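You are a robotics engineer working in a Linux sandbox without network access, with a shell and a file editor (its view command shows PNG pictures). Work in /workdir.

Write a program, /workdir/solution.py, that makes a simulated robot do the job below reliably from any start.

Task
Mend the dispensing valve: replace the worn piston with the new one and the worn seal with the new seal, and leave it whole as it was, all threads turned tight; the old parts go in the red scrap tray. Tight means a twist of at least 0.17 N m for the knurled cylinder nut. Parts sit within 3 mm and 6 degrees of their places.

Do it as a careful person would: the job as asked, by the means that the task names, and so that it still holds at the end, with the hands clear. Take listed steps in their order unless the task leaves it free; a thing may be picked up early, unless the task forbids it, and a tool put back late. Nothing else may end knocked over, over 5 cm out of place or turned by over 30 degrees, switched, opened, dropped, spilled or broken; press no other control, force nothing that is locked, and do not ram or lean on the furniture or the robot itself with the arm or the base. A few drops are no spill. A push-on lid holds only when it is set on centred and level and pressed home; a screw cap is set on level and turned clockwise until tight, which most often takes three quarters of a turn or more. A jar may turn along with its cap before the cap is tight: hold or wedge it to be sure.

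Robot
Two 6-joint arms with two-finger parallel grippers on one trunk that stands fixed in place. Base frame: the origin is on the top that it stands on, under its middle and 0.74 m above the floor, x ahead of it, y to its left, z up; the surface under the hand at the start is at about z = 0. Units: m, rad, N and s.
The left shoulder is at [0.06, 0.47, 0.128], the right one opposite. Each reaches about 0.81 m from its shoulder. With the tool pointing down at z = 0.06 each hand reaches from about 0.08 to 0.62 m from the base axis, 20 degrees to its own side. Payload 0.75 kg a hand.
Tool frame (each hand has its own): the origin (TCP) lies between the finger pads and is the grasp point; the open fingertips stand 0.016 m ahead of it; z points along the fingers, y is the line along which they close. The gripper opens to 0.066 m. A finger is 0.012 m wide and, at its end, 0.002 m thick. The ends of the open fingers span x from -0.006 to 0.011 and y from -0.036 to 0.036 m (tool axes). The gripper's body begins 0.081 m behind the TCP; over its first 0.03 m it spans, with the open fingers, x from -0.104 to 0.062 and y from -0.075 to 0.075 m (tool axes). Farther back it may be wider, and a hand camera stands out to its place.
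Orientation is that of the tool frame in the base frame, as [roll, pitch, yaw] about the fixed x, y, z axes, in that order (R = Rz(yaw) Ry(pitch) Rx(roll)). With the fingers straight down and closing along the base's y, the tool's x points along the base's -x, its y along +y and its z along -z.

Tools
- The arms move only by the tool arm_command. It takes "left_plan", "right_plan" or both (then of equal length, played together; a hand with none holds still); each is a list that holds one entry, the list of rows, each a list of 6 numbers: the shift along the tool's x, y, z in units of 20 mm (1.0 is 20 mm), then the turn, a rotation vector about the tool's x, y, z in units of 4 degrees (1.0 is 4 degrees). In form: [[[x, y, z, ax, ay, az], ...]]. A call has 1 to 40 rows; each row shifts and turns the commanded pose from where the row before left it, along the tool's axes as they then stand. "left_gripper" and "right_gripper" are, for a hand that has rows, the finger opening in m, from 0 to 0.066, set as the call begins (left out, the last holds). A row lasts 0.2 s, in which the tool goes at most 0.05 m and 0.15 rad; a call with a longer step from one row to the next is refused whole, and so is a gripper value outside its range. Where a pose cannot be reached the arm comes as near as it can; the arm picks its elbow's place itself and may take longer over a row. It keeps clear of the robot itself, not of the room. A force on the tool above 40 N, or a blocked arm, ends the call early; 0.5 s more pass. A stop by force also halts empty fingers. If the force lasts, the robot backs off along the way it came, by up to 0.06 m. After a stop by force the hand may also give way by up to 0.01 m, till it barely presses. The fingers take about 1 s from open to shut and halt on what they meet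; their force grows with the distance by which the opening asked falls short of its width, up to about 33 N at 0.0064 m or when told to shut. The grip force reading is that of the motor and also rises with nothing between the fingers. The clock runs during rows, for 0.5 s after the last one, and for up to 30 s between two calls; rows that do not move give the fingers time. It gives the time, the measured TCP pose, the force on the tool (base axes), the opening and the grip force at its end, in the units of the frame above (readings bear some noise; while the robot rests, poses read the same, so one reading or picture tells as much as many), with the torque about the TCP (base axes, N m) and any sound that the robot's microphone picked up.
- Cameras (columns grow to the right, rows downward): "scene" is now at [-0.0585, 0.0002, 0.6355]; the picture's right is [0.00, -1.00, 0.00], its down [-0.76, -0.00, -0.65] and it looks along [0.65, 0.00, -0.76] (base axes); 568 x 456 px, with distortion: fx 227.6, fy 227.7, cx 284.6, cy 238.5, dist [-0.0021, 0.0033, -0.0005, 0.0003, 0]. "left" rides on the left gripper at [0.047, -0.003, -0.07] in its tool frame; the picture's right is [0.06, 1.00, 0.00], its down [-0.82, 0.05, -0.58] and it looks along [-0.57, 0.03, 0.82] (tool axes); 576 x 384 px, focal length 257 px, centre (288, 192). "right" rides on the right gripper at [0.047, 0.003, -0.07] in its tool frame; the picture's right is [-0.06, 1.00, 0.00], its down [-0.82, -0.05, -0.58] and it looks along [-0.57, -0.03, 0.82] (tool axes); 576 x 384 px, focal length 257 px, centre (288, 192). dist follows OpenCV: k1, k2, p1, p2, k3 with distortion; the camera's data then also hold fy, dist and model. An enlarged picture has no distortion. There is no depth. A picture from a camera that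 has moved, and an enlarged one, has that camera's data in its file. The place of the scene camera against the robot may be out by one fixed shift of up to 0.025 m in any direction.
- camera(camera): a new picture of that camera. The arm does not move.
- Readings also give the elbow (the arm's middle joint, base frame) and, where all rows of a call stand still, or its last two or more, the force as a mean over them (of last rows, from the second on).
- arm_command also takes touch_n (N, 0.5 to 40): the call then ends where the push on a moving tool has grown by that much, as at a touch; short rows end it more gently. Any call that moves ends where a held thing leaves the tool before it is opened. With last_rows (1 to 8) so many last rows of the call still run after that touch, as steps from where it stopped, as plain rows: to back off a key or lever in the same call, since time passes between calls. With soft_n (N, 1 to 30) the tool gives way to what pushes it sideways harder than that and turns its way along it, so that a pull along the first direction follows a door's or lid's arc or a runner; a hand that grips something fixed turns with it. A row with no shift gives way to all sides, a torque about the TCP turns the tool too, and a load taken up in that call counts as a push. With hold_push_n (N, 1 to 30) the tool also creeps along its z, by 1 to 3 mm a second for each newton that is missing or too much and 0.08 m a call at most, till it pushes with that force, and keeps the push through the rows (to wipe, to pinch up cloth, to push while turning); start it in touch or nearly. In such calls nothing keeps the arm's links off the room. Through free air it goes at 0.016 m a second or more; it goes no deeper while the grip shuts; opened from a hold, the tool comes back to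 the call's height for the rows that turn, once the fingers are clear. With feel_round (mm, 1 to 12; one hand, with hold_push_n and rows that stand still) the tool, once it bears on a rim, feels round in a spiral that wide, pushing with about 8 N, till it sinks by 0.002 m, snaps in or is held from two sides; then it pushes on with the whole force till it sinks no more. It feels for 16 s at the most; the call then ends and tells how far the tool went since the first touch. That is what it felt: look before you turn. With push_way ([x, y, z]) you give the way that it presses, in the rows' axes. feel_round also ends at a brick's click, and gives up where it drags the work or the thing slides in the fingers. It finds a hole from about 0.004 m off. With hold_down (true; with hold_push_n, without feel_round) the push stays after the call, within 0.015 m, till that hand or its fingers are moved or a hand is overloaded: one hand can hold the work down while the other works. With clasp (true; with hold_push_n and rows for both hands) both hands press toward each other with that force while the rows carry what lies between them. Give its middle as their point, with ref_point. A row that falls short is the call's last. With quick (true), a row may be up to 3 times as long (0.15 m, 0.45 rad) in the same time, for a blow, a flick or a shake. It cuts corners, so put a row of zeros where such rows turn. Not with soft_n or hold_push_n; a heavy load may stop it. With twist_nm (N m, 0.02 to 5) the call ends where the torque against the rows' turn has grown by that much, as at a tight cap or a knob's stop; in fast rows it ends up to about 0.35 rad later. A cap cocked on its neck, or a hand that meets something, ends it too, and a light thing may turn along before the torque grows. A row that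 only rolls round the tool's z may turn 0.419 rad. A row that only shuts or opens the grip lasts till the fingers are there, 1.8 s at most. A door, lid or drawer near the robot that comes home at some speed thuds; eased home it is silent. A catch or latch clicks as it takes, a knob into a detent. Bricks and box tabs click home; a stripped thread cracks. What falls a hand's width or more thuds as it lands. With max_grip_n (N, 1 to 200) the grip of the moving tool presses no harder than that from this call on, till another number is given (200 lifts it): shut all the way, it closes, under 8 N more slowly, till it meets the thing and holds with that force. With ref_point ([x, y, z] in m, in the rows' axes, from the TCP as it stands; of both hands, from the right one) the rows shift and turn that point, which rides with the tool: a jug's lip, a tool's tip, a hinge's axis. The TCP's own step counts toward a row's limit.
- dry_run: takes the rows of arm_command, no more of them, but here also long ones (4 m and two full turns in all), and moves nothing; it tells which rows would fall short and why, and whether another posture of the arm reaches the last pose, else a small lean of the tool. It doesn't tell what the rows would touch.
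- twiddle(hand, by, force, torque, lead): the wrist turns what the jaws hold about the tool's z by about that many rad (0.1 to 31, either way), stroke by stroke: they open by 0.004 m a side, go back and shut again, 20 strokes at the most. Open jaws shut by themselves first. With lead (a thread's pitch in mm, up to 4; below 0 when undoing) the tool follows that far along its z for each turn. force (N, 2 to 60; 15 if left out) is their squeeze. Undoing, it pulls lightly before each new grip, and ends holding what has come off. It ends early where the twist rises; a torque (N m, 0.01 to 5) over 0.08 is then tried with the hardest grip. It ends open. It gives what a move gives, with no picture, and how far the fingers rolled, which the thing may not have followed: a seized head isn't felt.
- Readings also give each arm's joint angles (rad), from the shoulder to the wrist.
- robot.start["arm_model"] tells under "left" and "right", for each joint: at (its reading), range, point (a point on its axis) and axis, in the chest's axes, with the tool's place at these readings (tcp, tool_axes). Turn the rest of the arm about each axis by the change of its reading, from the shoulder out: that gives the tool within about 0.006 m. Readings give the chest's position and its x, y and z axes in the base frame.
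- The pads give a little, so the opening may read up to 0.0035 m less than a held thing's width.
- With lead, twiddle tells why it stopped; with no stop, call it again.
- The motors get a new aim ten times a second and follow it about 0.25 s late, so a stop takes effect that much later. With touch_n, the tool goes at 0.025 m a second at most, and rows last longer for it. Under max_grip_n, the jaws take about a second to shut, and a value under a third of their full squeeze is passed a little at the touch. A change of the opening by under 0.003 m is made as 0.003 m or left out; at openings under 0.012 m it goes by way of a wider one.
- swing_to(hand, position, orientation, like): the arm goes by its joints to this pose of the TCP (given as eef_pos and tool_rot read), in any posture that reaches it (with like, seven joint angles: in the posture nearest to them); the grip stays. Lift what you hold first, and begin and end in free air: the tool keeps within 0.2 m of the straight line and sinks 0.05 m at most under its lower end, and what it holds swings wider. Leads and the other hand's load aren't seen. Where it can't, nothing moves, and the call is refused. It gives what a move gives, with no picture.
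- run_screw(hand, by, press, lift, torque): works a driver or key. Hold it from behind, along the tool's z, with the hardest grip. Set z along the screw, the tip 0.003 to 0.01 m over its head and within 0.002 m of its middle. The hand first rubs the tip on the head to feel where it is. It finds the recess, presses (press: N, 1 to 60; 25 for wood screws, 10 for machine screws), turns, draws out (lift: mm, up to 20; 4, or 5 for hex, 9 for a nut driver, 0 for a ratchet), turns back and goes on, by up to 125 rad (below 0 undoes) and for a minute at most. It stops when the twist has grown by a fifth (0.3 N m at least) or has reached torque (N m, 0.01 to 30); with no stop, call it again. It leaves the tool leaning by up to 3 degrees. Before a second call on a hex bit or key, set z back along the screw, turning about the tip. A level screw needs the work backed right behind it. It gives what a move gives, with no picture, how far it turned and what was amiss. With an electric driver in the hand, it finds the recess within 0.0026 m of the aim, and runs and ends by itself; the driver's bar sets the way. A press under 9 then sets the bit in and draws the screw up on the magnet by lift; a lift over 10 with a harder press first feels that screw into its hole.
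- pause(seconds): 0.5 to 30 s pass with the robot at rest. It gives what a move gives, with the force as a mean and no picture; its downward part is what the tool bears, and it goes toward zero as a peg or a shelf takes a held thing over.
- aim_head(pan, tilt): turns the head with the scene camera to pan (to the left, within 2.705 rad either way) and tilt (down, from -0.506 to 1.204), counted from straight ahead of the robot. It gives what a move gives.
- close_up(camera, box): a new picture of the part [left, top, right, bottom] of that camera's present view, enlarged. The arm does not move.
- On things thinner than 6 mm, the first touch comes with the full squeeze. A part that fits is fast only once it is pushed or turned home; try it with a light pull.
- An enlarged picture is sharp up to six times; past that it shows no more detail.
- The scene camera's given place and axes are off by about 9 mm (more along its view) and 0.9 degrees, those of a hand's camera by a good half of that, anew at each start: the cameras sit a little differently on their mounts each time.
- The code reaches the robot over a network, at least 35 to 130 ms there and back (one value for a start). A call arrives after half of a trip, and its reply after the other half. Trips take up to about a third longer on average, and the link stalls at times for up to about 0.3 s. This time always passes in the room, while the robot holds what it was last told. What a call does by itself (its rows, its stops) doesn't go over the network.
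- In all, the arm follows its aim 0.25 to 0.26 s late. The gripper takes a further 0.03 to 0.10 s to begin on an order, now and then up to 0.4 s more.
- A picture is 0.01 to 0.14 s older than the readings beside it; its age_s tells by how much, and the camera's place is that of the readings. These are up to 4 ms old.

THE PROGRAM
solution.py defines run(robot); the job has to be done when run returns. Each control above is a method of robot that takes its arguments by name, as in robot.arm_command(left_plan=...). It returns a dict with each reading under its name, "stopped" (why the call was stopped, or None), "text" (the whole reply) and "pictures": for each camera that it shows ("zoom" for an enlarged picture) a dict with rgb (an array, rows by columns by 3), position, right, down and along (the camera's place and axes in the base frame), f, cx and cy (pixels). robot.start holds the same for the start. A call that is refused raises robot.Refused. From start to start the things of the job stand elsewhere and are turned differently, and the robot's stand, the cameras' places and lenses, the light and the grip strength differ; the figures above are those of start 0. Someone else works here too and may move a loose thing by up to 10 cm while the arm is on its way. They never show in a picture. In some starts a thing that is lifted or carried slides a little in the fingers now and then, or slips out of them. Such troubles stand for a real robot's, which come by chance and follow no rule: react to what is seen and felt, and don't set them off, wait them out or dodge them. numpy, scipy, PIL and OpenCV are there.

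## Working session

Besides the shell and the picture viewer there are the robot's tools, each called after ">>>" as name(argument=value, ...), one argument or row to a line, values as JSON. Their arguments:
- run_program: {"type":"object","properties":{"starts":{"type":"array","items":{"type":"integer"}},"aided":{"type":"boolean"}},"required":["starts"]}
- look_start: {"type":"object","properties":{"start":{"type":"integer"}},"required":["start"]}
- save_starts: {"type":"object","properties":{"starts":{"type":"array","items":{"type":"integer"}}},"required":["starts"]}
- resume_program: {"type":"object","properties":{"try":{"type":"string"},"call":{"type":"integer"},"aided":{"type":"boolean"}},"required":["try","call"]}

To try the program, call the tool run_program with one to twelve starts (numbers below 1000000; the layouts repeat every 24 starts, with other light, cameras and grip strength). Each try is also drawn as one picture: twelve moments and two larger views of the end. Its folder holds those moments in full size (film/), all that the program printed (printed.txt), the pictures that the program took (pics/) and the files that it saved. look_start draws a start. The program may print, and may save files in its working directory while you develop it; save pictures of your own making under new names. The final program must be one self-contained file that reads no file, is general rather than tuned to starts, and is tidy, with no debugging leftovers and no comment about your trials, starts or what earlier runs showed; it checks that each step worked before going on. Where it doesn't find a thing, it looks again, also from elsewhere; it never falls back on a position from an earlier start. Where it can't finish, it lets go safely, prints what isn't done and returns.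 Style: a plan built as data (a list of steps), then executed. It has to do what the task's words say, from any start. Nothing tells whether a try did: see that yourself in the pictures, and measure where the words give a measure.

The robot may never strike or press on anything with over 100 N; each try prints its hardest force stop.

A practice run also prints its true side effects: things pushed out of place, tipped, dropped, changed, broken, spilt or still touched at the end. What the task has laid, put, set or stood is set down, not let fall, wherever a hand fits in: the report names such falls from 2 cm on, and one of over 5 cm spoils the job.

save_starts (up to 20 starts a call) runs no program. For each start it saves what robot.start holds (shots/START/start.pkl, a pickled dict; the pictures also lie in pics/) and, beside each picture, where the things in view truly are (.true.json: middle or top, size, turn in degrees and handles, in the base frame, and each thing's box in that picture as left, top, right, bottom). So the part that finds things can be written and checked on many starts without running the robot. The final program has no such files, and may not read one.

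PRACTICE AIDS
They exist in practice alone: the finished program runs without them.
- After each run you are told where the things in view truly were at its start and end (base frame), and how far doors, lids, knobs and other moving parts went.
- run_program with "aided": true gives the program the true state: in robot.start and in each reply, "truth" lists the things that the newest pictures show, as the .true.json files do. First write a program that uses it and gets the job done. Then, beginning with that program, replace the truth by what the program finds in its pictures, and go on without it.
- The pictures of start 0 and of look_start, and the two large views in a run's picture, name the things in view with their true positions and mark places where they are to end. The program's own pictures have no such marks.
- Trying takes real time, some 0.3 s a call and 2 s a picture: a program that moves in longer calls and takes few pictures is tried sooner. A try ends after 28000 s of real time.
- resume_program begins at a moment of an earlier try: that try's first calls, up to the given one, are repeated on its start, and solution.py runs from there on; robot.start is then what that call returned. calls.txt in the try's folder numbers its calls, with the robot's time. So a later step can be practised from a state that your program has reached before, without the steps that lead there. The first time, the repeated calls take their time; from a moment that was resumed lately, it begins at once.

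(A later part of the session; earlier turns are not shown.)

```bash
cd /workdir/dev; wc -l *.py; cat plan.py
```

```text
   281 arm.py
   225 bench.py
    15 build.py
    47 bundle.py
    20 ck.py
    83 dbg.py
    44 dims.py
    27 e1.py
    43 e2.py
    73 e3.py
    12 e4.py
    63 e5.py
    10 e6.py
     4 ed.py
   140 find.py
    84 geo.py
   489 job.py
    63 kin.py
   133 model.py
   198 plan.py
    16 plot.py
    15 rec.py
   284 see.py
     1 stop.py
    33 t1.py
    17 t10.py
    19 t11.py
     7 t12.py
    28 t13.py
    11 t14.py
    20 t15.py
    48 t16.py
     4 t17.py
    18 t18.py
    13 t19.py
    22 t2.py
     8 t20.py
    20 t21.py
    19 t22.py
    16 t23.py
    25 t24.py
    60 t25.py
     9 t26.py
    15 t27.py
    13 t28.py
    10 t3.py
    48 t4.py
     3 t4b.py
    45 t5.py
    26 t6.py
    10 t7.py
    17 t8.py
    23 t9.py
   206 vis.py
  3183 total
from bench import *
# ---------------------------------------------------------------- planning

HANDOVER = np.array([0.16, 0.0, 0.0])


def rise(T):
    """How far a thing at T goes straight up before it is carried: clear of the studs if it is on the valve."""
    return max(0.145 - T[2, 3], 0.02) if np.linalg.norm(T[:2, 3]) < 0.04 and T[2, 3] > 0.04 else 0.035


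def room(tool, width, cloud, floor=-1.0):
    """The room round a hand at a pose; for the fingers, only what stands above the floor counts."""
    local = apply(inv(tool), cloud)
    near = np.all(np.abs(local - [-0.02, 0, -0.11]) < [0.12, 0.11, 0.16], axis=1)
    fingers = fingers_shape(round(width, 3)).distance(local[near & (cloud[:, 2] > floor)])
    return min(fingers, HAND.distance(local[near]) - 0.004, HAND.bottom(tool) - 0.006, 0.03)


def forearm_room(arm, q, cloud):
    _, elbow, wrist = apply(arm.base, arm.chain.bones(q))
    along = np.clip((cloud - elbow) @ (wrist - elbow) / np.sum((wrist - elbow) ** 2), 0, 1)
    return np.linalg.norm(cloud - elbow - np.outer(along, wrist - elbow), axis=1).min(initial=1) - 0.045


def handy(q):
    """Whether there are such joint angles, well within the joints' ranges and away from a stretched wrist."""
    return q is not None and np.all(q > [-3, -0.7, 0, -1.35, 0.3, -2.9]) and np.all(q < [3, 1.16, 3, 1.35, 2.14, 2.9])


def posture(arm, tools, width, cloud, floor=-1.0):
    """What it costs the arm to take its tool through some poses; endless if it cannot, or has no room."""
    slant, shoulder = angle(tools[0][:3, 2], -EZ), apply(arm.base, arm.chain.points[1])
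    stretch = max(np.linalg.norm(apply(tool, -EZ * WRIST) - shoulder) for tool in tools)
    if slant > 1.0 or stretch > 0.59:
        return np.inf
    space = 1
    for tool in tools:
        space = min(space, room(tool, width, cloud, floor))
        if space < 0.004:
            return np.inf
    q = arm.angles(tools[0])
    if q is None or not all(handy(arm.angles(tool, q)) for tool in tools) or forearm_room(arm, q, cloud) < 0.01:
        return np.inf
    return slant ** 2 + 0.6 * (1 - space / 0.03) ** 3 + 8 * max(stretch - 0.56, 0) + 0.02 * q[5] ** 2 + 0.05 * q[3] ** 2


def stance(arm, thing, poses, grasp, cloud, askew=0.15):
    """Of some poses of a thing, the one at which the arm holds it best by a grasp, its fingers level: (cost, pose)."""
    best, kind = (np.inf, None), thing.kind
    for T in poses:
        tool = T @ grasp
        if abs(tool[2, 1]) > askew or tool[2, 2] > -0.5:
            continue
        tips = fingers_shape(round(kind.opening, 3)).bottom(tool)
        if tips > kind.shape.bottom(T):
            near = cloud[np.abs(cloud - tool[:3, 3]).max(1) < 0.3]
            tools = [tool, backed(tool), moved(tool, EZ * rise(T))]
            best = min(best, (posture(arm, tools, kind.opening, near, tips - 0.0005), T), key=first)
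    return best


def bare_spots(bench, thing, count, handover=False):
    """Places on the mat with room round them: to park a thing, or to hand it over to the left arm."""
    away = np.linalg.norm((bench.bare - apply(bench.left.base, bench.left.chain.points[1]))[:, :2], axis=1)
    spots = bench.bare[(away > 0.27) & (away < 0.54)]
    free = cKDTree(bench.cloud(thing)[:, :2]).query(spots[:, :2])[0] - thing.kind.radius
    middle = np.linalg.norm(spots - apply(bench.left.base, HANDOVER), axis=1)
    cost = middle if handover else np.linalg.norm(spots, axis=1) + 2 * np.maximum(0.15 - middle, 0)
    cost = cost + 4 * np.maximum(0.055 - free, 0) + 100 * (free < 0.02 + 0.02 * handover)
    for other in bench.things.values():
        if other.kind in (PISTON, SEAL) and other is not thing and other.T is not None and not other.seated:
            cost += 2 * np.maximum(0.12 - np.linalg.norm((spots - other.middle)[:, :2], axis=1), 0)
    chosen = []
    for k in np.argsort(cost):
        if cost[k] < 100 and len(chosen) < count and all(np.linalg.norm(spots[k] - spot) > 0.05 for spot in chosen):
            chosen.append(spots[k])
    return chosen


def rests(kind, spots, tilt):
    """The poses in which a thing may be set down on some spots."""
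    return [kind.lying(spot, tilt, heading) for spot in spots for heading in kind.headings(tilt, np.radians(30))]


def spins(kind, poses):
    return [alike for T in poses for alike in kind.alike(T)]


def parking_places(bench, thing, any_way=False):
    kind, spots = thing.kind, bare_spots(bench, thing, 2)
    return spins(kind, [T for tilt in (kind.tilts if any_way else [kind.laid]) for T in rests(kind, spots, tilt)])


def tray_places(bench, thing):
    """The poses in the tray that keep the thing clear of the walls and of what is in it."""
    tray, cloud, kind = bench.things["tray"].T, bench.cloud(thing), thing.kind
    cloud = cloud[(cloud[:, 2] > 0.012) & (np.linalg.norm(cloud - tray[:3, 3], axis=1) < 0.1)]
    spots = [apply(tray, [x, 0, 0]) * [1, 1, 0] + EZ * 0.004 for x in (-0.04, -0.02, 0, 0.02, 0.04)]
    return spins(kind, [T for T in rests(kind, spots, kind.laid) if kind.shape.distance(apply(inv(T), cloud)) > 0.009])


def seat_places(bench, thing):
    return thing.kind.alike(thing.seat) if thing.kind.round else [thing.seat]


def picks(arm, thing, T, grasps, cloud, askew=0.15):
    """For each of some grasps by which the arm can take a thing that is at T: (cost, grasp, the pose spun to suit)."""
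    found = [(grasp, stance(arm, thing, thing.kind.alike(T), grasp, cloud, askew)) for grasp in grasps]
    return sorted([(cost, grasp, T) for grasp, (cost, T) in found if cost < np.inf], key=first)


def direct(bench, thing, places, on_valve):
    """The best grasp by which the left arm can take a thing to one of some places, or None."""
    arm, kind, cloud, best = bench.left, thing.kind, bench.cloud(thing), (np.inf, None)
    for cost, grasp, T in picks(arm, thing, thing.T, kind.grasps(kind.lean if on_valve else np.pi), cloud):
        if cost < best[0]:
            own = inv(thing.T) @ T @ grasp
            best = min(best, (cost + stance(arm, thing, places, grasp if kind.round else own, cloud)[0], own), key=first)
    return best[1]


def next_cost(bench, thing, T, cloud):
    """What it will cost the left arm to take a thing from T and hold it upright; more if that needs a further move."""
    ways = picks(bench.left, thing, T, thing.kind.grasps(max(angle(T[:3, 2], EZ), thing.kind.lean)), cloud)
    leans = [(cost, angle(grasp[:3, 2], -EZ)) for cost, grasp, _ in ways]
    return min([cost + lean ** 2 + 2 * (lean > thing.kind.lean + 0.01) for cost, lean in leans], default=np.inf)


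def relay(bench, thing, anyhow=False):
    """A move by either arm to a place on the mat from which the thing is easier to fit: (arm, grasp, places), or None."""
    kind, cloud, tilt = thing.kind, bench.cloud(thing), angle(thing.T[:3, 2], EZ)
    grasps, askew = (kind.grasps() + kind.end_grasps(), 0.5) if anyhow else (kind.grasps(), 0.15)
    ways = [(cost + 0.2 * (arm is bench.right), arm, grasp, T) for arm in bench.arms if arm.calibrated
            for cost, grasp, T in picks(arm, thing, thing.T, grasps, cloud, askew)]
    spots, best = bare_spots(bench, thing, 6, True), (np.inf, None)
    for loosed, laid in kind.landings(tilt):
        least = 3 * max(laid - 0.8 - kind.lean, 0) + loosed - laid
        for place in rests(kind, spots, loosed):
            options = [(cost + stance(arm, thing, kind.alike(place), grasp, cloud)[0], arm, grasp, T)
                       for cost, arm, grasp, T in ways if cost + least < best[0]]
            cost, arm, grasp, T = min(options, key=first, default=(np.inf, None, None, None))
            if cost + least < best[0]:
                settled = kind.lying(apply(place, kind.anchor) * [1, 1, 0], laid, np.arctan2(place[1, 2], place[0, 2]))
                cost += loosed - laid + max(next_cost(bench, thing, settled, cloud), least - loosed + laid)
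                best = min(best, (cost, (arm, inv(thing.T) @ T @ grasp, kind.alike(place))), key=first)
    return best[1]


def route(bench, arm, goal):
    """Joint angles that take the arm, with what it holds, to the goal's; lifted over what is between, or tucked in."""
    held = bench.held_by(arm)
    cloud = bench.cloud(held)

    def space(q):
        tool = arm.tool_at(q, arm.errors)
        least = min(room(tool, arm.width, cloud), forearm_room(arm, q, cloud), tool[2, 3] - 0.016)
        if held:
            T, shape = tool @ inv(held.grasp), held.kind.shape
            least = min(least, shape.bottom(T), shape.distance(apply(inv(T), cloud[np.abs(cloud - T[:3, 3]).max(1) < 0.1])))
        return least

    def clear(path, need):
        return all(space(q) > need for q in path)

    def tops(q):
        """The points above one end that can be reached with nearly as much room as there is at that end."""
        need, below = min(space(q) / 2, 0.008), q
        for lift in (0, 0.05, 0.1, 0.16, 0.24, 0.34, 0.5):
            top = q - [0, lift, 0, 0, 0, 0]
            if lift and not clear(arm.between(below, top, 0.015), need):
                return
            below = top
            if space(top) > 0.02:
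                yield lift, top

    ends = list(tops(goal))
    pairs = sorted([(up + back, up, a, back, b) for up, a in tops(arm.q) for back, b in ends], key=first)
    for tuck in np.outer([0, 0.25, 0.5, 1], [0, 1, 1, 1, 1, 0]):
        for _, up, a, back, b in pairs:
            corners = [a, a + tuck * (HOME - a), b + tuck * (HOME - b), b] if tuck.any() else [a, b]
            legs = list(zip(corners, corners[1:]))
            if all(clear(arm.between(*leg, 0.02), 0.02) for leg in legs):
                rising, sinking = arm.between(arm.q, a, 0.018) + [a], [b] + arm.between(b, goal, 0.018)
                return rising * bool(up) + [q for leg in legs for q in arm.between(*leg, 0.04)] + sinking * bool(back)
    raise Trouble("the %s arm has no free way" % arm.side)


def viewpoint(bench, arm, at, yaw, slant, distance):
    """A pose, as near as may be to a yaw and a slant, from which the hand camera has a point in sight; or None."""
    cloud, best = bench.cloud(), (np.inf, None)
    for turn in np.radians([0, -25, 25, -50, 50]):
        for more in (0, -0.25, -0.5):
            R = down(yaw + turn) @ rot(EY * (slant + more))
            tool = pose(at - R @ [0.015, 0, distance], R)
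            if room(tool, 0.066, cloud) > 0.025 and posture(arm, [tool], 0.066, cloud) < np.inf:
                best = min(best, (turn ** 2 + 3 * more ** 2, tool), key=first)
    return best[1]
```

```bash
cd /workdir/dev; cat job.py
```

```text
from plan import *
# ---------------------------------------------------------------- moving and looking

def go(bench, arm, q):
    """Takes an arm to joint angles by a free way."""
    for _ in range(3):
        arm.follow(route(bench, arm, q))
        if arm.in_step and np.abs(arm.q - q).max() < 0.06:
            return
    raise Trouble("the %s arm did not get there" % arm.side)


def withdraw(bench, *arms):
    for arm in arms:
        if np.abs(arm.q - HOME).max() > 0.07:
            go(bench, arm, HOME)


def travel(bench, arm, tool):
    """Takes a hand to a pose, with the other arm out of its way."""
    withdraw(bench, bench.right if arm is bench.left else bench.left)
    q = arm.angles(tool)
    if q is None:
        raise Trouble("the %s arm cannot reach there" % arm.side)
    go(bench, arm, q)
    log("   travel t %.0f miss" % arm.last["clock"], gap(tool, arm.tool) * 1000, "q", q)  #dev


def calibrate(bench, arm):
    """Finds out where the arm's camera and hand truly are, from its fingers and from several views of the valve."""
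    side, sights = (1 if arm is bench.left else -1), 0
    mounted = arm.find_mount()
    for yaw, slant in ((-1.0, -0.5), (-0.1, -0.3), (-1.8, -0.3), (-1.2, -0.1), (-0.6, -0.7), (-1.5, -0.7)):
        tool = viewpoint(bench, arm, EZ * 0.07, side * yaw, slant, 0.16 if arm.calibrated else 0.19)
        if tool is not None:
            travel(bench, arm, tool)
            mounted = mounted or arm.find_mount()
            if mounted and bench.look(arm):
                arm.calibrated, sights = True, sights + 1
            if sights == 3:
                return


def scout(bench, thing, place):
    """Searches round a place for a loose thing with the camera of a hand."""
    for arm in sorted(bench.arms, key=lambda arm: (arm is bench.right) != (apply(inv(arm.base), place)[1] < -0.12)):
        way = place - apply(arm.base, arm.chain.points[1])
        tool = viewpoint(bench, arm, place, np.arctan2(way[1], way[0]), -0.5, 0.24)
        if arm.calibrated and tool is not None:
            arm.grip(0.066)
            travel(bench, arm, tool)
            return bench.search(arm, arm.picture(), thing)
    return False


def locate(bench, thing):
    """Makes sure where a thing is: by the head, then with the arms out of its sight, then by the hands' cameras."""
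    bench.glance()
    if thing.T is None:
        withdraw(bench, *bench.arms)
        bench.glance()
        bench.chart()
    places = [thing.last_seen, *np.array([[0.1, 0, 0], [0.05, -0.15, 0], [0.05, 0.2, 0], [-0.15, 0.1, 0], [-0.15, -0.15, 0]])]
    if thing.T is None and not any(scout(bench, thing, place) for place in places if place is not None):
        raise Trouble("the %s is nowhere to be seen" % thing.name)


def measure(bench, arm, thing, T, tilt=0.02, rises=(0,)):
    """Fits a thing, expected at T or some mm higher, in a close picture from a hand's camera; None if it is not there."""
    kind, best = thing.kind, (0.45, None)
    view, screens = arm.picture(apply(T, kind.anchor), 1.4 * kind.radius + 0.012), bench.screens(arm, thing)
    shifts = [EZ * rise * MM for rise in rises] + [view.T[:3, k] * way * MM for way in (2, -2, 4.5, -4.5) for k in (1, 0)]
    for shift in shifts:
        found, match = refine(view, kind, moved(T, shift), screens, [0.003] * 3 + [tilt] * 3)
        if match.count > 12:
            best = max(best, (match.share, found), key=first)
        if best[0] > 0.8:
            break
    log("   measure", thing.name, "share %.2f n %d" % (best[0], match.count), gap(T @ pose(kind.anchor), best[1] @ pose(kind.anchor)) * 1000 if best[1] is not None else "NONE %.2f" % match.share); keep("measure", view, [(kind.shape, found if best[1] is None else best[1])], screens)  #dev
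    return best[1]


def sight(bench, arm, thing):
    """Takes a close look at a thing near the hand, and tells whether it is about where it was expected."""
    kind, before = thing.kind, thing.T
    if thing.seated:
        bench.look(arm)
        T = measure(bench, arm, thing, thing.T, rises=(0, 3, 6, 9))
        thing.seated = T is not None and np.linalg.norm((T - thing.seat)[:2, 3]) < 0.004
        if thing.seated:
            thing.T = moved(before, (T - before)[:3, 3] * [0, 0, 1])
            return True
    else:
        view, known = arm.picture(thing.middle, 2 * kind.radius + 0.02), bench.screens(arm, thing)
        sure, T = identify(view, kind, known, thing.middle, bench.floor_under(thing), 0.003, before)
        log("   sight", thing.name, "sure %.2f" % sure, gap(thing.T, T)[:3] * 1000 if sure else ""); keep("sight", view, [(thing.kind.shape, T)] if sure else [], known)  #dev
        if sure > 0.5:
            bench.note(thing, T)
            change = gap(before @ pose(kind.anchor), thing.T @ pose(kind.anchor))
            return np.linalg.norm(change[:3]) < 0.015 and np.linalg.norm(change[3:]) < 0.3
    bench.search(arm, arm.picture(), thing)
    return False


# ---------------------------------------------------------------- taking and putting

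def gripped(arm, thing, grasp):
    return -0.004 < arm.width - thing.kind.span(grasp) < 0.003


def close_on(arm, thing):
    arm.grip(0)
    if not gripped(arm, thing, inv(thing.T) @ arm.tool):
        raise Trouble("the fingers have missed the %s" % thing.name)


def check_hold(bench, arm, thing):
    """Makes sure that the thing is in the fingers, and measures how it sits there."""
    T = measure(bench, arm, thing, thing.pose, 0.08) if gripped(arm, thing, thing.grasp) else None
    if T is None:
        raise Trouble("the %s is not held as it should be" % thing.name)
    thing.grasp = inv(T) @ arm.tool


def seated_grasp(bench, thing):
    grasp = direct(bench, thing, [thing.seat], True)
    if grasp is None:
        raise Trouble("the %s cannot be got at" % thing.name)
    return grasp


def reach_for(bench, arm, thing, grasp):
    """Brings the open fingers round a thing."""
    arm.grip(thing.kind.opening)
    travel(bench, arm, backed(thing.T @ grasp))
    if not sight(bench, arm, thing):
        raise Trouble("the %s is not where it was" % thing.name)
    arm.move(thing.T @ grasp)
    if thing.seated:
        bench.look(arm)
    else:
        T = measure(bench, arm, thing, thing.T)
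        if T is None:
            raise Trouble("the %s is not between the fingers" % thing.name)
        thing.T = T
    arm.settle(thing.T @ grasp, 0.0012)


def take(bench, arm, thing, grasp):
    """Grips a thing and lifts it clear."""
    reach_for(bench, arm, thing, grasp)
    close_on(arm, thing)
    if thing.seated and thing.kind is NUT:
        unscrew(bench, arm, thing)
    thing.arm, thing.grasp, thing.planned, thing.seated = arm, grasp, grasp, False
    lift(arm, thing)
    check_hold(bench, arm, thing)


def lift(arm, thing):
    start, by = arm.tool, rise(thing.pose)
    arm.move(moved(start, EZ * by), pace=0.006, free=False)
    if arm.tool[2, 3] - start[2, 3] < by / 3:
        raise Trouble("the %s does not come away" % thing.name)


def release(arm, thing, T):
    """Opens the fingers and draws them off a thing that is then at T."""
    arm.grip(thing.kind.opening)
    thing.arm, thing.T = None, T
    arm.move(backed(arm.tool), pace=0.008)


def hover(bench, arm, thing, places):
    """Carries the held thing to over the handiest of some places, and gives that place."""
    slid = np.any(np.abs(gap(thing.planned, thing.grasp)) > np.repeat([0.003, 0.08], 3))
    _, place = stance(arm, thing, places, thing.grasp if slid else thing.planned, bench.cloud(thing))
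    if place is None:
        raise Trouble("there is no room to put the %s" % thing.name)
    travel(bench, arm, moved(place @ thing.grasp, EZ * rise(place)))
    return place


def set_down(bench, arm, thing, places, tray=None):
    """Sets the held thing down on the mat, or in the tray."""
    place = hover(bench, arm, thing, places)
    if tray and not bench.stays(arm, arm.picture(), tray):
        raise Trouble("the tray is not where it was")
    check_hold(bench, arm, thing)
    arm.move(moved(place @ thing.grasp, -0.002 * EZ), pace=0.005, free=False)
    release(arm, thing, moved(place, (thing.middle - apply(place, thing.kind.anchor)) * [1, 1, 0]))
    sight(bench, arm, thing)


def fetch(bench, thing, places):
    """Takes a thing into the left hand, held so that it can be put at one of its places; by way of the mat if need be."""
    for _ in range(5):
        locate(bench, thing)
        way = direct(bench, thing, places(bench, thing), thing.seated or places is seat_places)
        if way is not None:
            return take(bench, bench.left, thing, way)
        way = None if thing.seated else relay(bench, thing) or relay(bench, thing, anyhow=True)
        if way is None:
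            break
        arm, grasp, rest = way
        take(bench, arm, thing, grasp)
        set_down(bench, arm, thing, rest)
    raise Trouble("the %s cannot be got at" % thing.name)


def empty_hands(bench):
    """After a mishap, leaves what is still held at a safe place and draws the hands back."""
    for arm in bench.arms:
        thing = bench.held_by(arm)
        if thing and not gripped(arm, thing, thing.grasp):
            if thing.over_seat(0.008):
                thing.arm, thing.T, thing.seated = None, thing.seat, True
            else:
                thing.lost()
        elif thing and thing.over_seat(0.004) and thing.height < 0.012:
            thing.seated = True
            return release(arm, thing, moved(thing.seat, EZ * thing.height))
        elif thing:
            if thing.over_seat(0.02):
                arm.move(moved(arm.tool, EZ * rise(thing.pose)), pace=0.006, free=False)
            T = measure(bench, arm, thing, thing.pose, 0.3, (0, -6, -12))
            thing.grasp = thing.grasp if T is None else inv(T) @ arm.tool
            return set_down(bench, arm, thing, parking_places(bench, thing, any_way=True))
        if room(arm.tool, arm.width, bench.cloud()) < 0.015:
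            arm.grip(np.clip(arm.width + 0.01, 0.034, 0.066))
            arm.move(backed(arm.tool))


# ---------------------------------------------------------------- fitting

def insert(bench, arm, thing):
    """Lowers the held thing into the mouth of its seat, feeling round if it is caught there; gives the seat as found."""
    seat = hover(bench, arm, thing, seat_places(bench, thing))
    for offset in np.array([[0, 0, 0], [0, 0, 0], [1.5, 0, 0], [-1.5, 0, 0], [0, 1.5, 0], [0, -1.5, 0]]) * MM:
        mouth = moved(seat, offset + EZ * thing.entry)
        arm.move(moved(mouth @ thing.grasp, EZ * 0.005))
        bench.look(arm)
        check_hold(bench, arm, thing)
        arm.settle(moved(mouth @ thing.grasp, EZ * 0.004), 0.002)
        foot = inv(thing.grasp)[:3, 3]
        arm.trim(foot, mouth[:3, 3])
        arm.sink(foot, thing.height - thing.entry + 0.007)
        log("   sunk to", (thing.pose[:3, 3] - seat[:3, 3]) * 1000, "entry", thing.entry * 1000, "tilt", thing.pose[:2, 2] * 1000)  #dev
        if thing.height < thing.entry - 0.0015:
            return moved(seat, (thing.pose - seat)[:3, 3] * [0.5, 0.5, 0])
    raise Trouble("the %s does not go in" % thing.name)


def push_home(arm, thing, seat):
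    """Lowers the held thing along its seat's axis in short moves, pushing harder whenever it makes little headway."""
    force = 0
    while thing.height > 0.001 and force < 30 and thing.over_seat(0.007):
        before = thing.height
        step = min(0.004 if force else max(thing.entry / 6, 0.005), before + 0.001)
        arm.move(moved(seat @ thing.grasp, EZ * (before - step)), pace=0.003, force=-force * EZ)
        log("   pushed with", force, (thing.pose[:3, 3] - thing.seat[:3, 3]) * 1000, (thing.middle - thing.seat[:3, 3])[:2] * 1000)  #dev
        force += 7 * (before - thing.height < step / 2)
    if thing.height > 0.012 or not thing.over_seat(0.007):
        raise Trouble("the %s is stuck above its seat" % thing.name)


def press(bench, arm, thing):
    """Presses on top of a seated thing with the fingertips."""
    tips = pose(EZ * thing.kind.height, down(-np.pi / 2)) @ pose(-np.array([3.4, 0, 16]) * MM)
    _, T = stance(arm, thing, thing.kind.alike(thing.T), tips, bench.cloud(thing))
    if T is None:
        raise Trouble("there is no room to press the %s home" % thing.name)
    arm.grip(0.012 if thing.kind is SEAL else 0.004)
    arm.move(moved(T @ tips, EZ * 0.006))
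    bench.look(arm)
    arm.settle(moved(T @ tips, EZ * 0.004), 0.0015)
    arm.move(moved(T @ tips, -EZ * thing.height), pace=0.003, force=-24 * EZ)
    log("   pressed to", (apply(arm.tool, inv(tips)[:3, 3]) - thing.seat[:3, 3]) * 1000, arm.last)  #dev
    arm.move(backed(T @ tips), pace=0.008, free=False)
    arm.grip(thing.kind.opening)


# ---------------------------------------------------------------- the nuts

PITCH = 0.001
STROKE = 2.85
TIGHT = 0.19


def regrip(bench, arm, nut, to):
    """Lets go of a nut on its stud, turns the wrist back and centres the open fingers on the nut again."""
    arm.grip(nut.kind.opening - 0.004)
    arm.roll(to)
    T = measure(bench, arm, nut, nut.T, 0.01)
    if T is None or np.linalg.norm((T - nut.seat)[:2, 3]) > 0.004:
        raise Trouble("the %s is not on its stud" % nut.name)
    nut.T = moved(nut.T, (T - nut.T)[:3, 3] * [0, 0, 0.5])
    level = pose(apply(nut.T, nut.kind.grasp(0)[:3, 3]), swing(arm.tool[:3, 2], -EZ) @ arm.tool[:3, :3])
    arm.settle(level, 0.0012)


def turn(arm, nut, to, sink=0.0):
    start = arm.q[5]
    arm.roll(to, sink=sink)
    nut.T = moved(nut.T, EZ * max(PITCH * (arm.q[5] - start) / (2 * np.pi), -nut.height))


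def unscrew(bench, arm, nut):
    """Undoes the gripped nut stroke by stroke, until a light pull lifts it."""
    for _ in range(16):
        turn(arm, nut, STROKE)
        if nut.height > 0.0055:
            before = arm.tool
            arm.move(moved(before, EZ * 0.009), pace=0.003, free=False)
            log("   stroke: height %.1f pulled %.1f" % (nut.height * 1000, (arm.tool - before)[2, 3] * 1000))  #dev
            if arm.tool[2, 3] - before[2, 3] > 0.0056:
                return
        regrip(bench, arm, nut, -STROKE)
        close_on(arm, nut)
    raise Trouble("the %s does not come off" % nut.name)


def run_down(bench, arm, nut):
    """Turns the gripped nut, which has just been set on its stud, in quick strokes to well short of its seat."""
    for _ in range(int((nut.height - 0.0012) / (PITCH * STROKE / np.pi))):
        turn(arm, nut, -STROKE, 0.003)
        log("   run down: height %.1f twist %.3f" % (nut.height * 1000, arm.twist))  #dev
        regrip(bench, arm, nut, STROKE)
        close_on(arm, nut)


def wind(arm, nut):
    """Turns the gripped nut on in steps, short ones where it resists; gives the twist that it has borne in one stroke."""
    twists = np.zeros(8)
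    while np.sum(twists[-8:] > 0.16) < 5 and twists[-2:].min() < 0.3:
        stiff = twists[-3:].max() > 0.09
        astray = np.linalg.norm((arm.tool - nut.seat)[:2, 3]) > 0.004 or arm.width < nut.kind.width - 0.0012
        if astray or arm.aim[5] < (-3.0 if stiff else -2.5):
            break
        turn(arm, nut, arm.aim[5] - (0.04 if stiff else 0.2))
        twists = np.r_[twists, arm.twist]
    log("   wound to q6 %.2f h %.1f w %.4f g %.0f off %.1f" % (arm.q[5], nut.height * 1000, arm.width, arm.last[arm.side + "_gripper_force"], np.linalg.norm((arm.tool - nut.seat)[:2, 3]) * 1000), len(twists) - 8, twists[-12:], "max %.2f" % twists.max())  #dev
    return np.sort(twists)[-3:].mean()


def tighten(bench, arm, nut):
    for _ in range(10):
        if wind(arm, nut) > TIGHT and nut.height < 0.002:
            return
        regrip(bench, arm, nut, STROKE)
        close_on(arm, nut)
    raise Trouble("the %s does not get tight" % nut.name)


# ---------------------------------------------------------------- the steps; each tells whether its aim is reached

def survey(bench, _):
    for arm in bench.arms:
        withdraw(bench, arm)
    for pan, tilt in ((0.15, 1.05), (-0.1, 0.95), (0.4, 0.95)):
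        bench.head.turn(pan, tilt)
        valve = bench.find_valve(bench.head, bench.head.picture(), np.array([0.3, 0.05, 0]), 0.3)
        if valve is not None:
            bench.head.fix = inv(valve)
            for arm in bench.arms:
                arm.valve = pose(valve[:3, 3] * [1, 1, 0], rot(EZ * rotvec(valve)[2]))
            bench.glance()
            bench.chart()
            return True
    raise Trouble("the valve is nowhere to be seen")


def get_ready(bench, _):
    for arm in (bench.right, bench.left):
        if not arm.calibrated:
            calibrate(bench, arm)
    return bench.left.calibrated


def find(bench, thing):
    locate(bench, thing)
    return True


def take_off(bench, thing):
    if thing.seated:
        fetch(bench, thing, parking_places)
        set_down(bench, bench.left, thing, parking_places(bench, thing))
    locate(bench, thing)
    return True


def scrap(bench, thing):
    locate(bench, bench.things["tray"])
    locate(bench, thing)
    if not bench.scrapped(thing):
        fetch(bench, thing, tray_places)
        set_down(bench, bench.left, thing, tray_places(bench, thing), bench.things["tray"])
    return bench.scrapped(thing)


def fit_on(bench, thing):
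    arm = bench.left
    if thing.seated:
        travel(bench, arm, backed(thing.T @ seated_grasp(bench, thing)))
    else:
        fetch(bench, thing, seat_places)
        seat = insert(bench, arm, thing)
        push_home(arm, thing, seat)
        thing.seated = True
        release(arm, thing, moved(thing.seat, EZ * max(thing.height, 0)))
    if not sight(bench, arm, thing):
        return False
    if thing.kind is SEAL or (thing.height > 0.002 and thing.kind is not SPRING):
        press(bench, arm, thing)
        sight(bench, arm, thing)
    if thing.seated and thing.kind is CYLINDER:
        withdraw(bench, arm)
        if not bench.port_shows():
            thing.T = spun(thing.seat, np.pi)
    if thing.seated and np.all(np.abs(gap(thing.T, thing.seat)) < [0.002] * 3 + [0.1] * 3):
        return True
    take_off(bench, thing)
    return False


def fasten(bench, nut):
    arm = bench.left
    if nut.seated:
        reach_for(bench, arm, nut, seated_grasp(bench, nut))
        close_on(arm, nut)
    else:
        fetch(bench, nut, seat_places)
        insert(bench, arm, nut)
        nut.T, nut.arm, nut.seated = moved(nut.seat, EZ * nut.height), None, True
        run_down(bench, arm, nut)
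    tighten(bench, arm, nut)
    release(arm, nut, nut.seat)
    return sight(bench, arm, nut) and abs(nut.height) < 0.002


def stand_back(bench, _):
    withdraw(bench, *bench.arms)
    return True


PLAN = [
    ("look over the bench", survey, None),
    ("find out where the hands truly are", get_ready, None),
    ("find the new seal", find, "new seal"),
    ("find the new piston", find, "new piston"),
    ("take off the left nut", take_off, "left nut"),
    ("take off the right nut", take_off, "right nut"),
    ("take off the cylinder", take_off, "cylinder"),
    ("take off the spring", take_off, "spring"),
    ("put the worn piston in the tray", scrap, "worn piston"),
    ("put the worn seal in the tray", scrap, "worn seal"),
    ("fit the new seal", fit_on, "new seal"),
    ("fit the new piston", fit_on, "new piston"),
    ("fit the spring", fit_on, "spring"),
    ("fit the cylinder", fit_on, "cylinder"),
    ("screw the right nut tight", fasten, "right nut"),
    ("screw the left nut tight", fasten, "left nut"),
    ("take the hands clear", stand_back, None),
]


def carry_out(bench, step, name):
    """Tries a step until its aim is reached, emptying the hands after each mishap; tells whether it was."""
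    for attempt in range(6):
        try:
            if attempt:
                empty_hands(bench)
            if step(bench, bench.things.get(name)):
                return True
        except (Trouble, bench.robot.Refused) as trouble:
            print("Trouble: %s." % trouble)
            log("  TROUBLE", trouble, "| call", bench.robot.number()); bench.robot.troubled()  #dev
    return False


def run(robot):
    bench = Bench(robot)
    for number, (words, step, name) in enumerate(PLAN):
        if not carry_out(bench, step, name):
            carry_out(bench, stand_back, None)
            print("Not done: %s." % "; ".join(words for words, _, _ in PLAN[number:-1]))
            return
    print("The valve is mended.")
```

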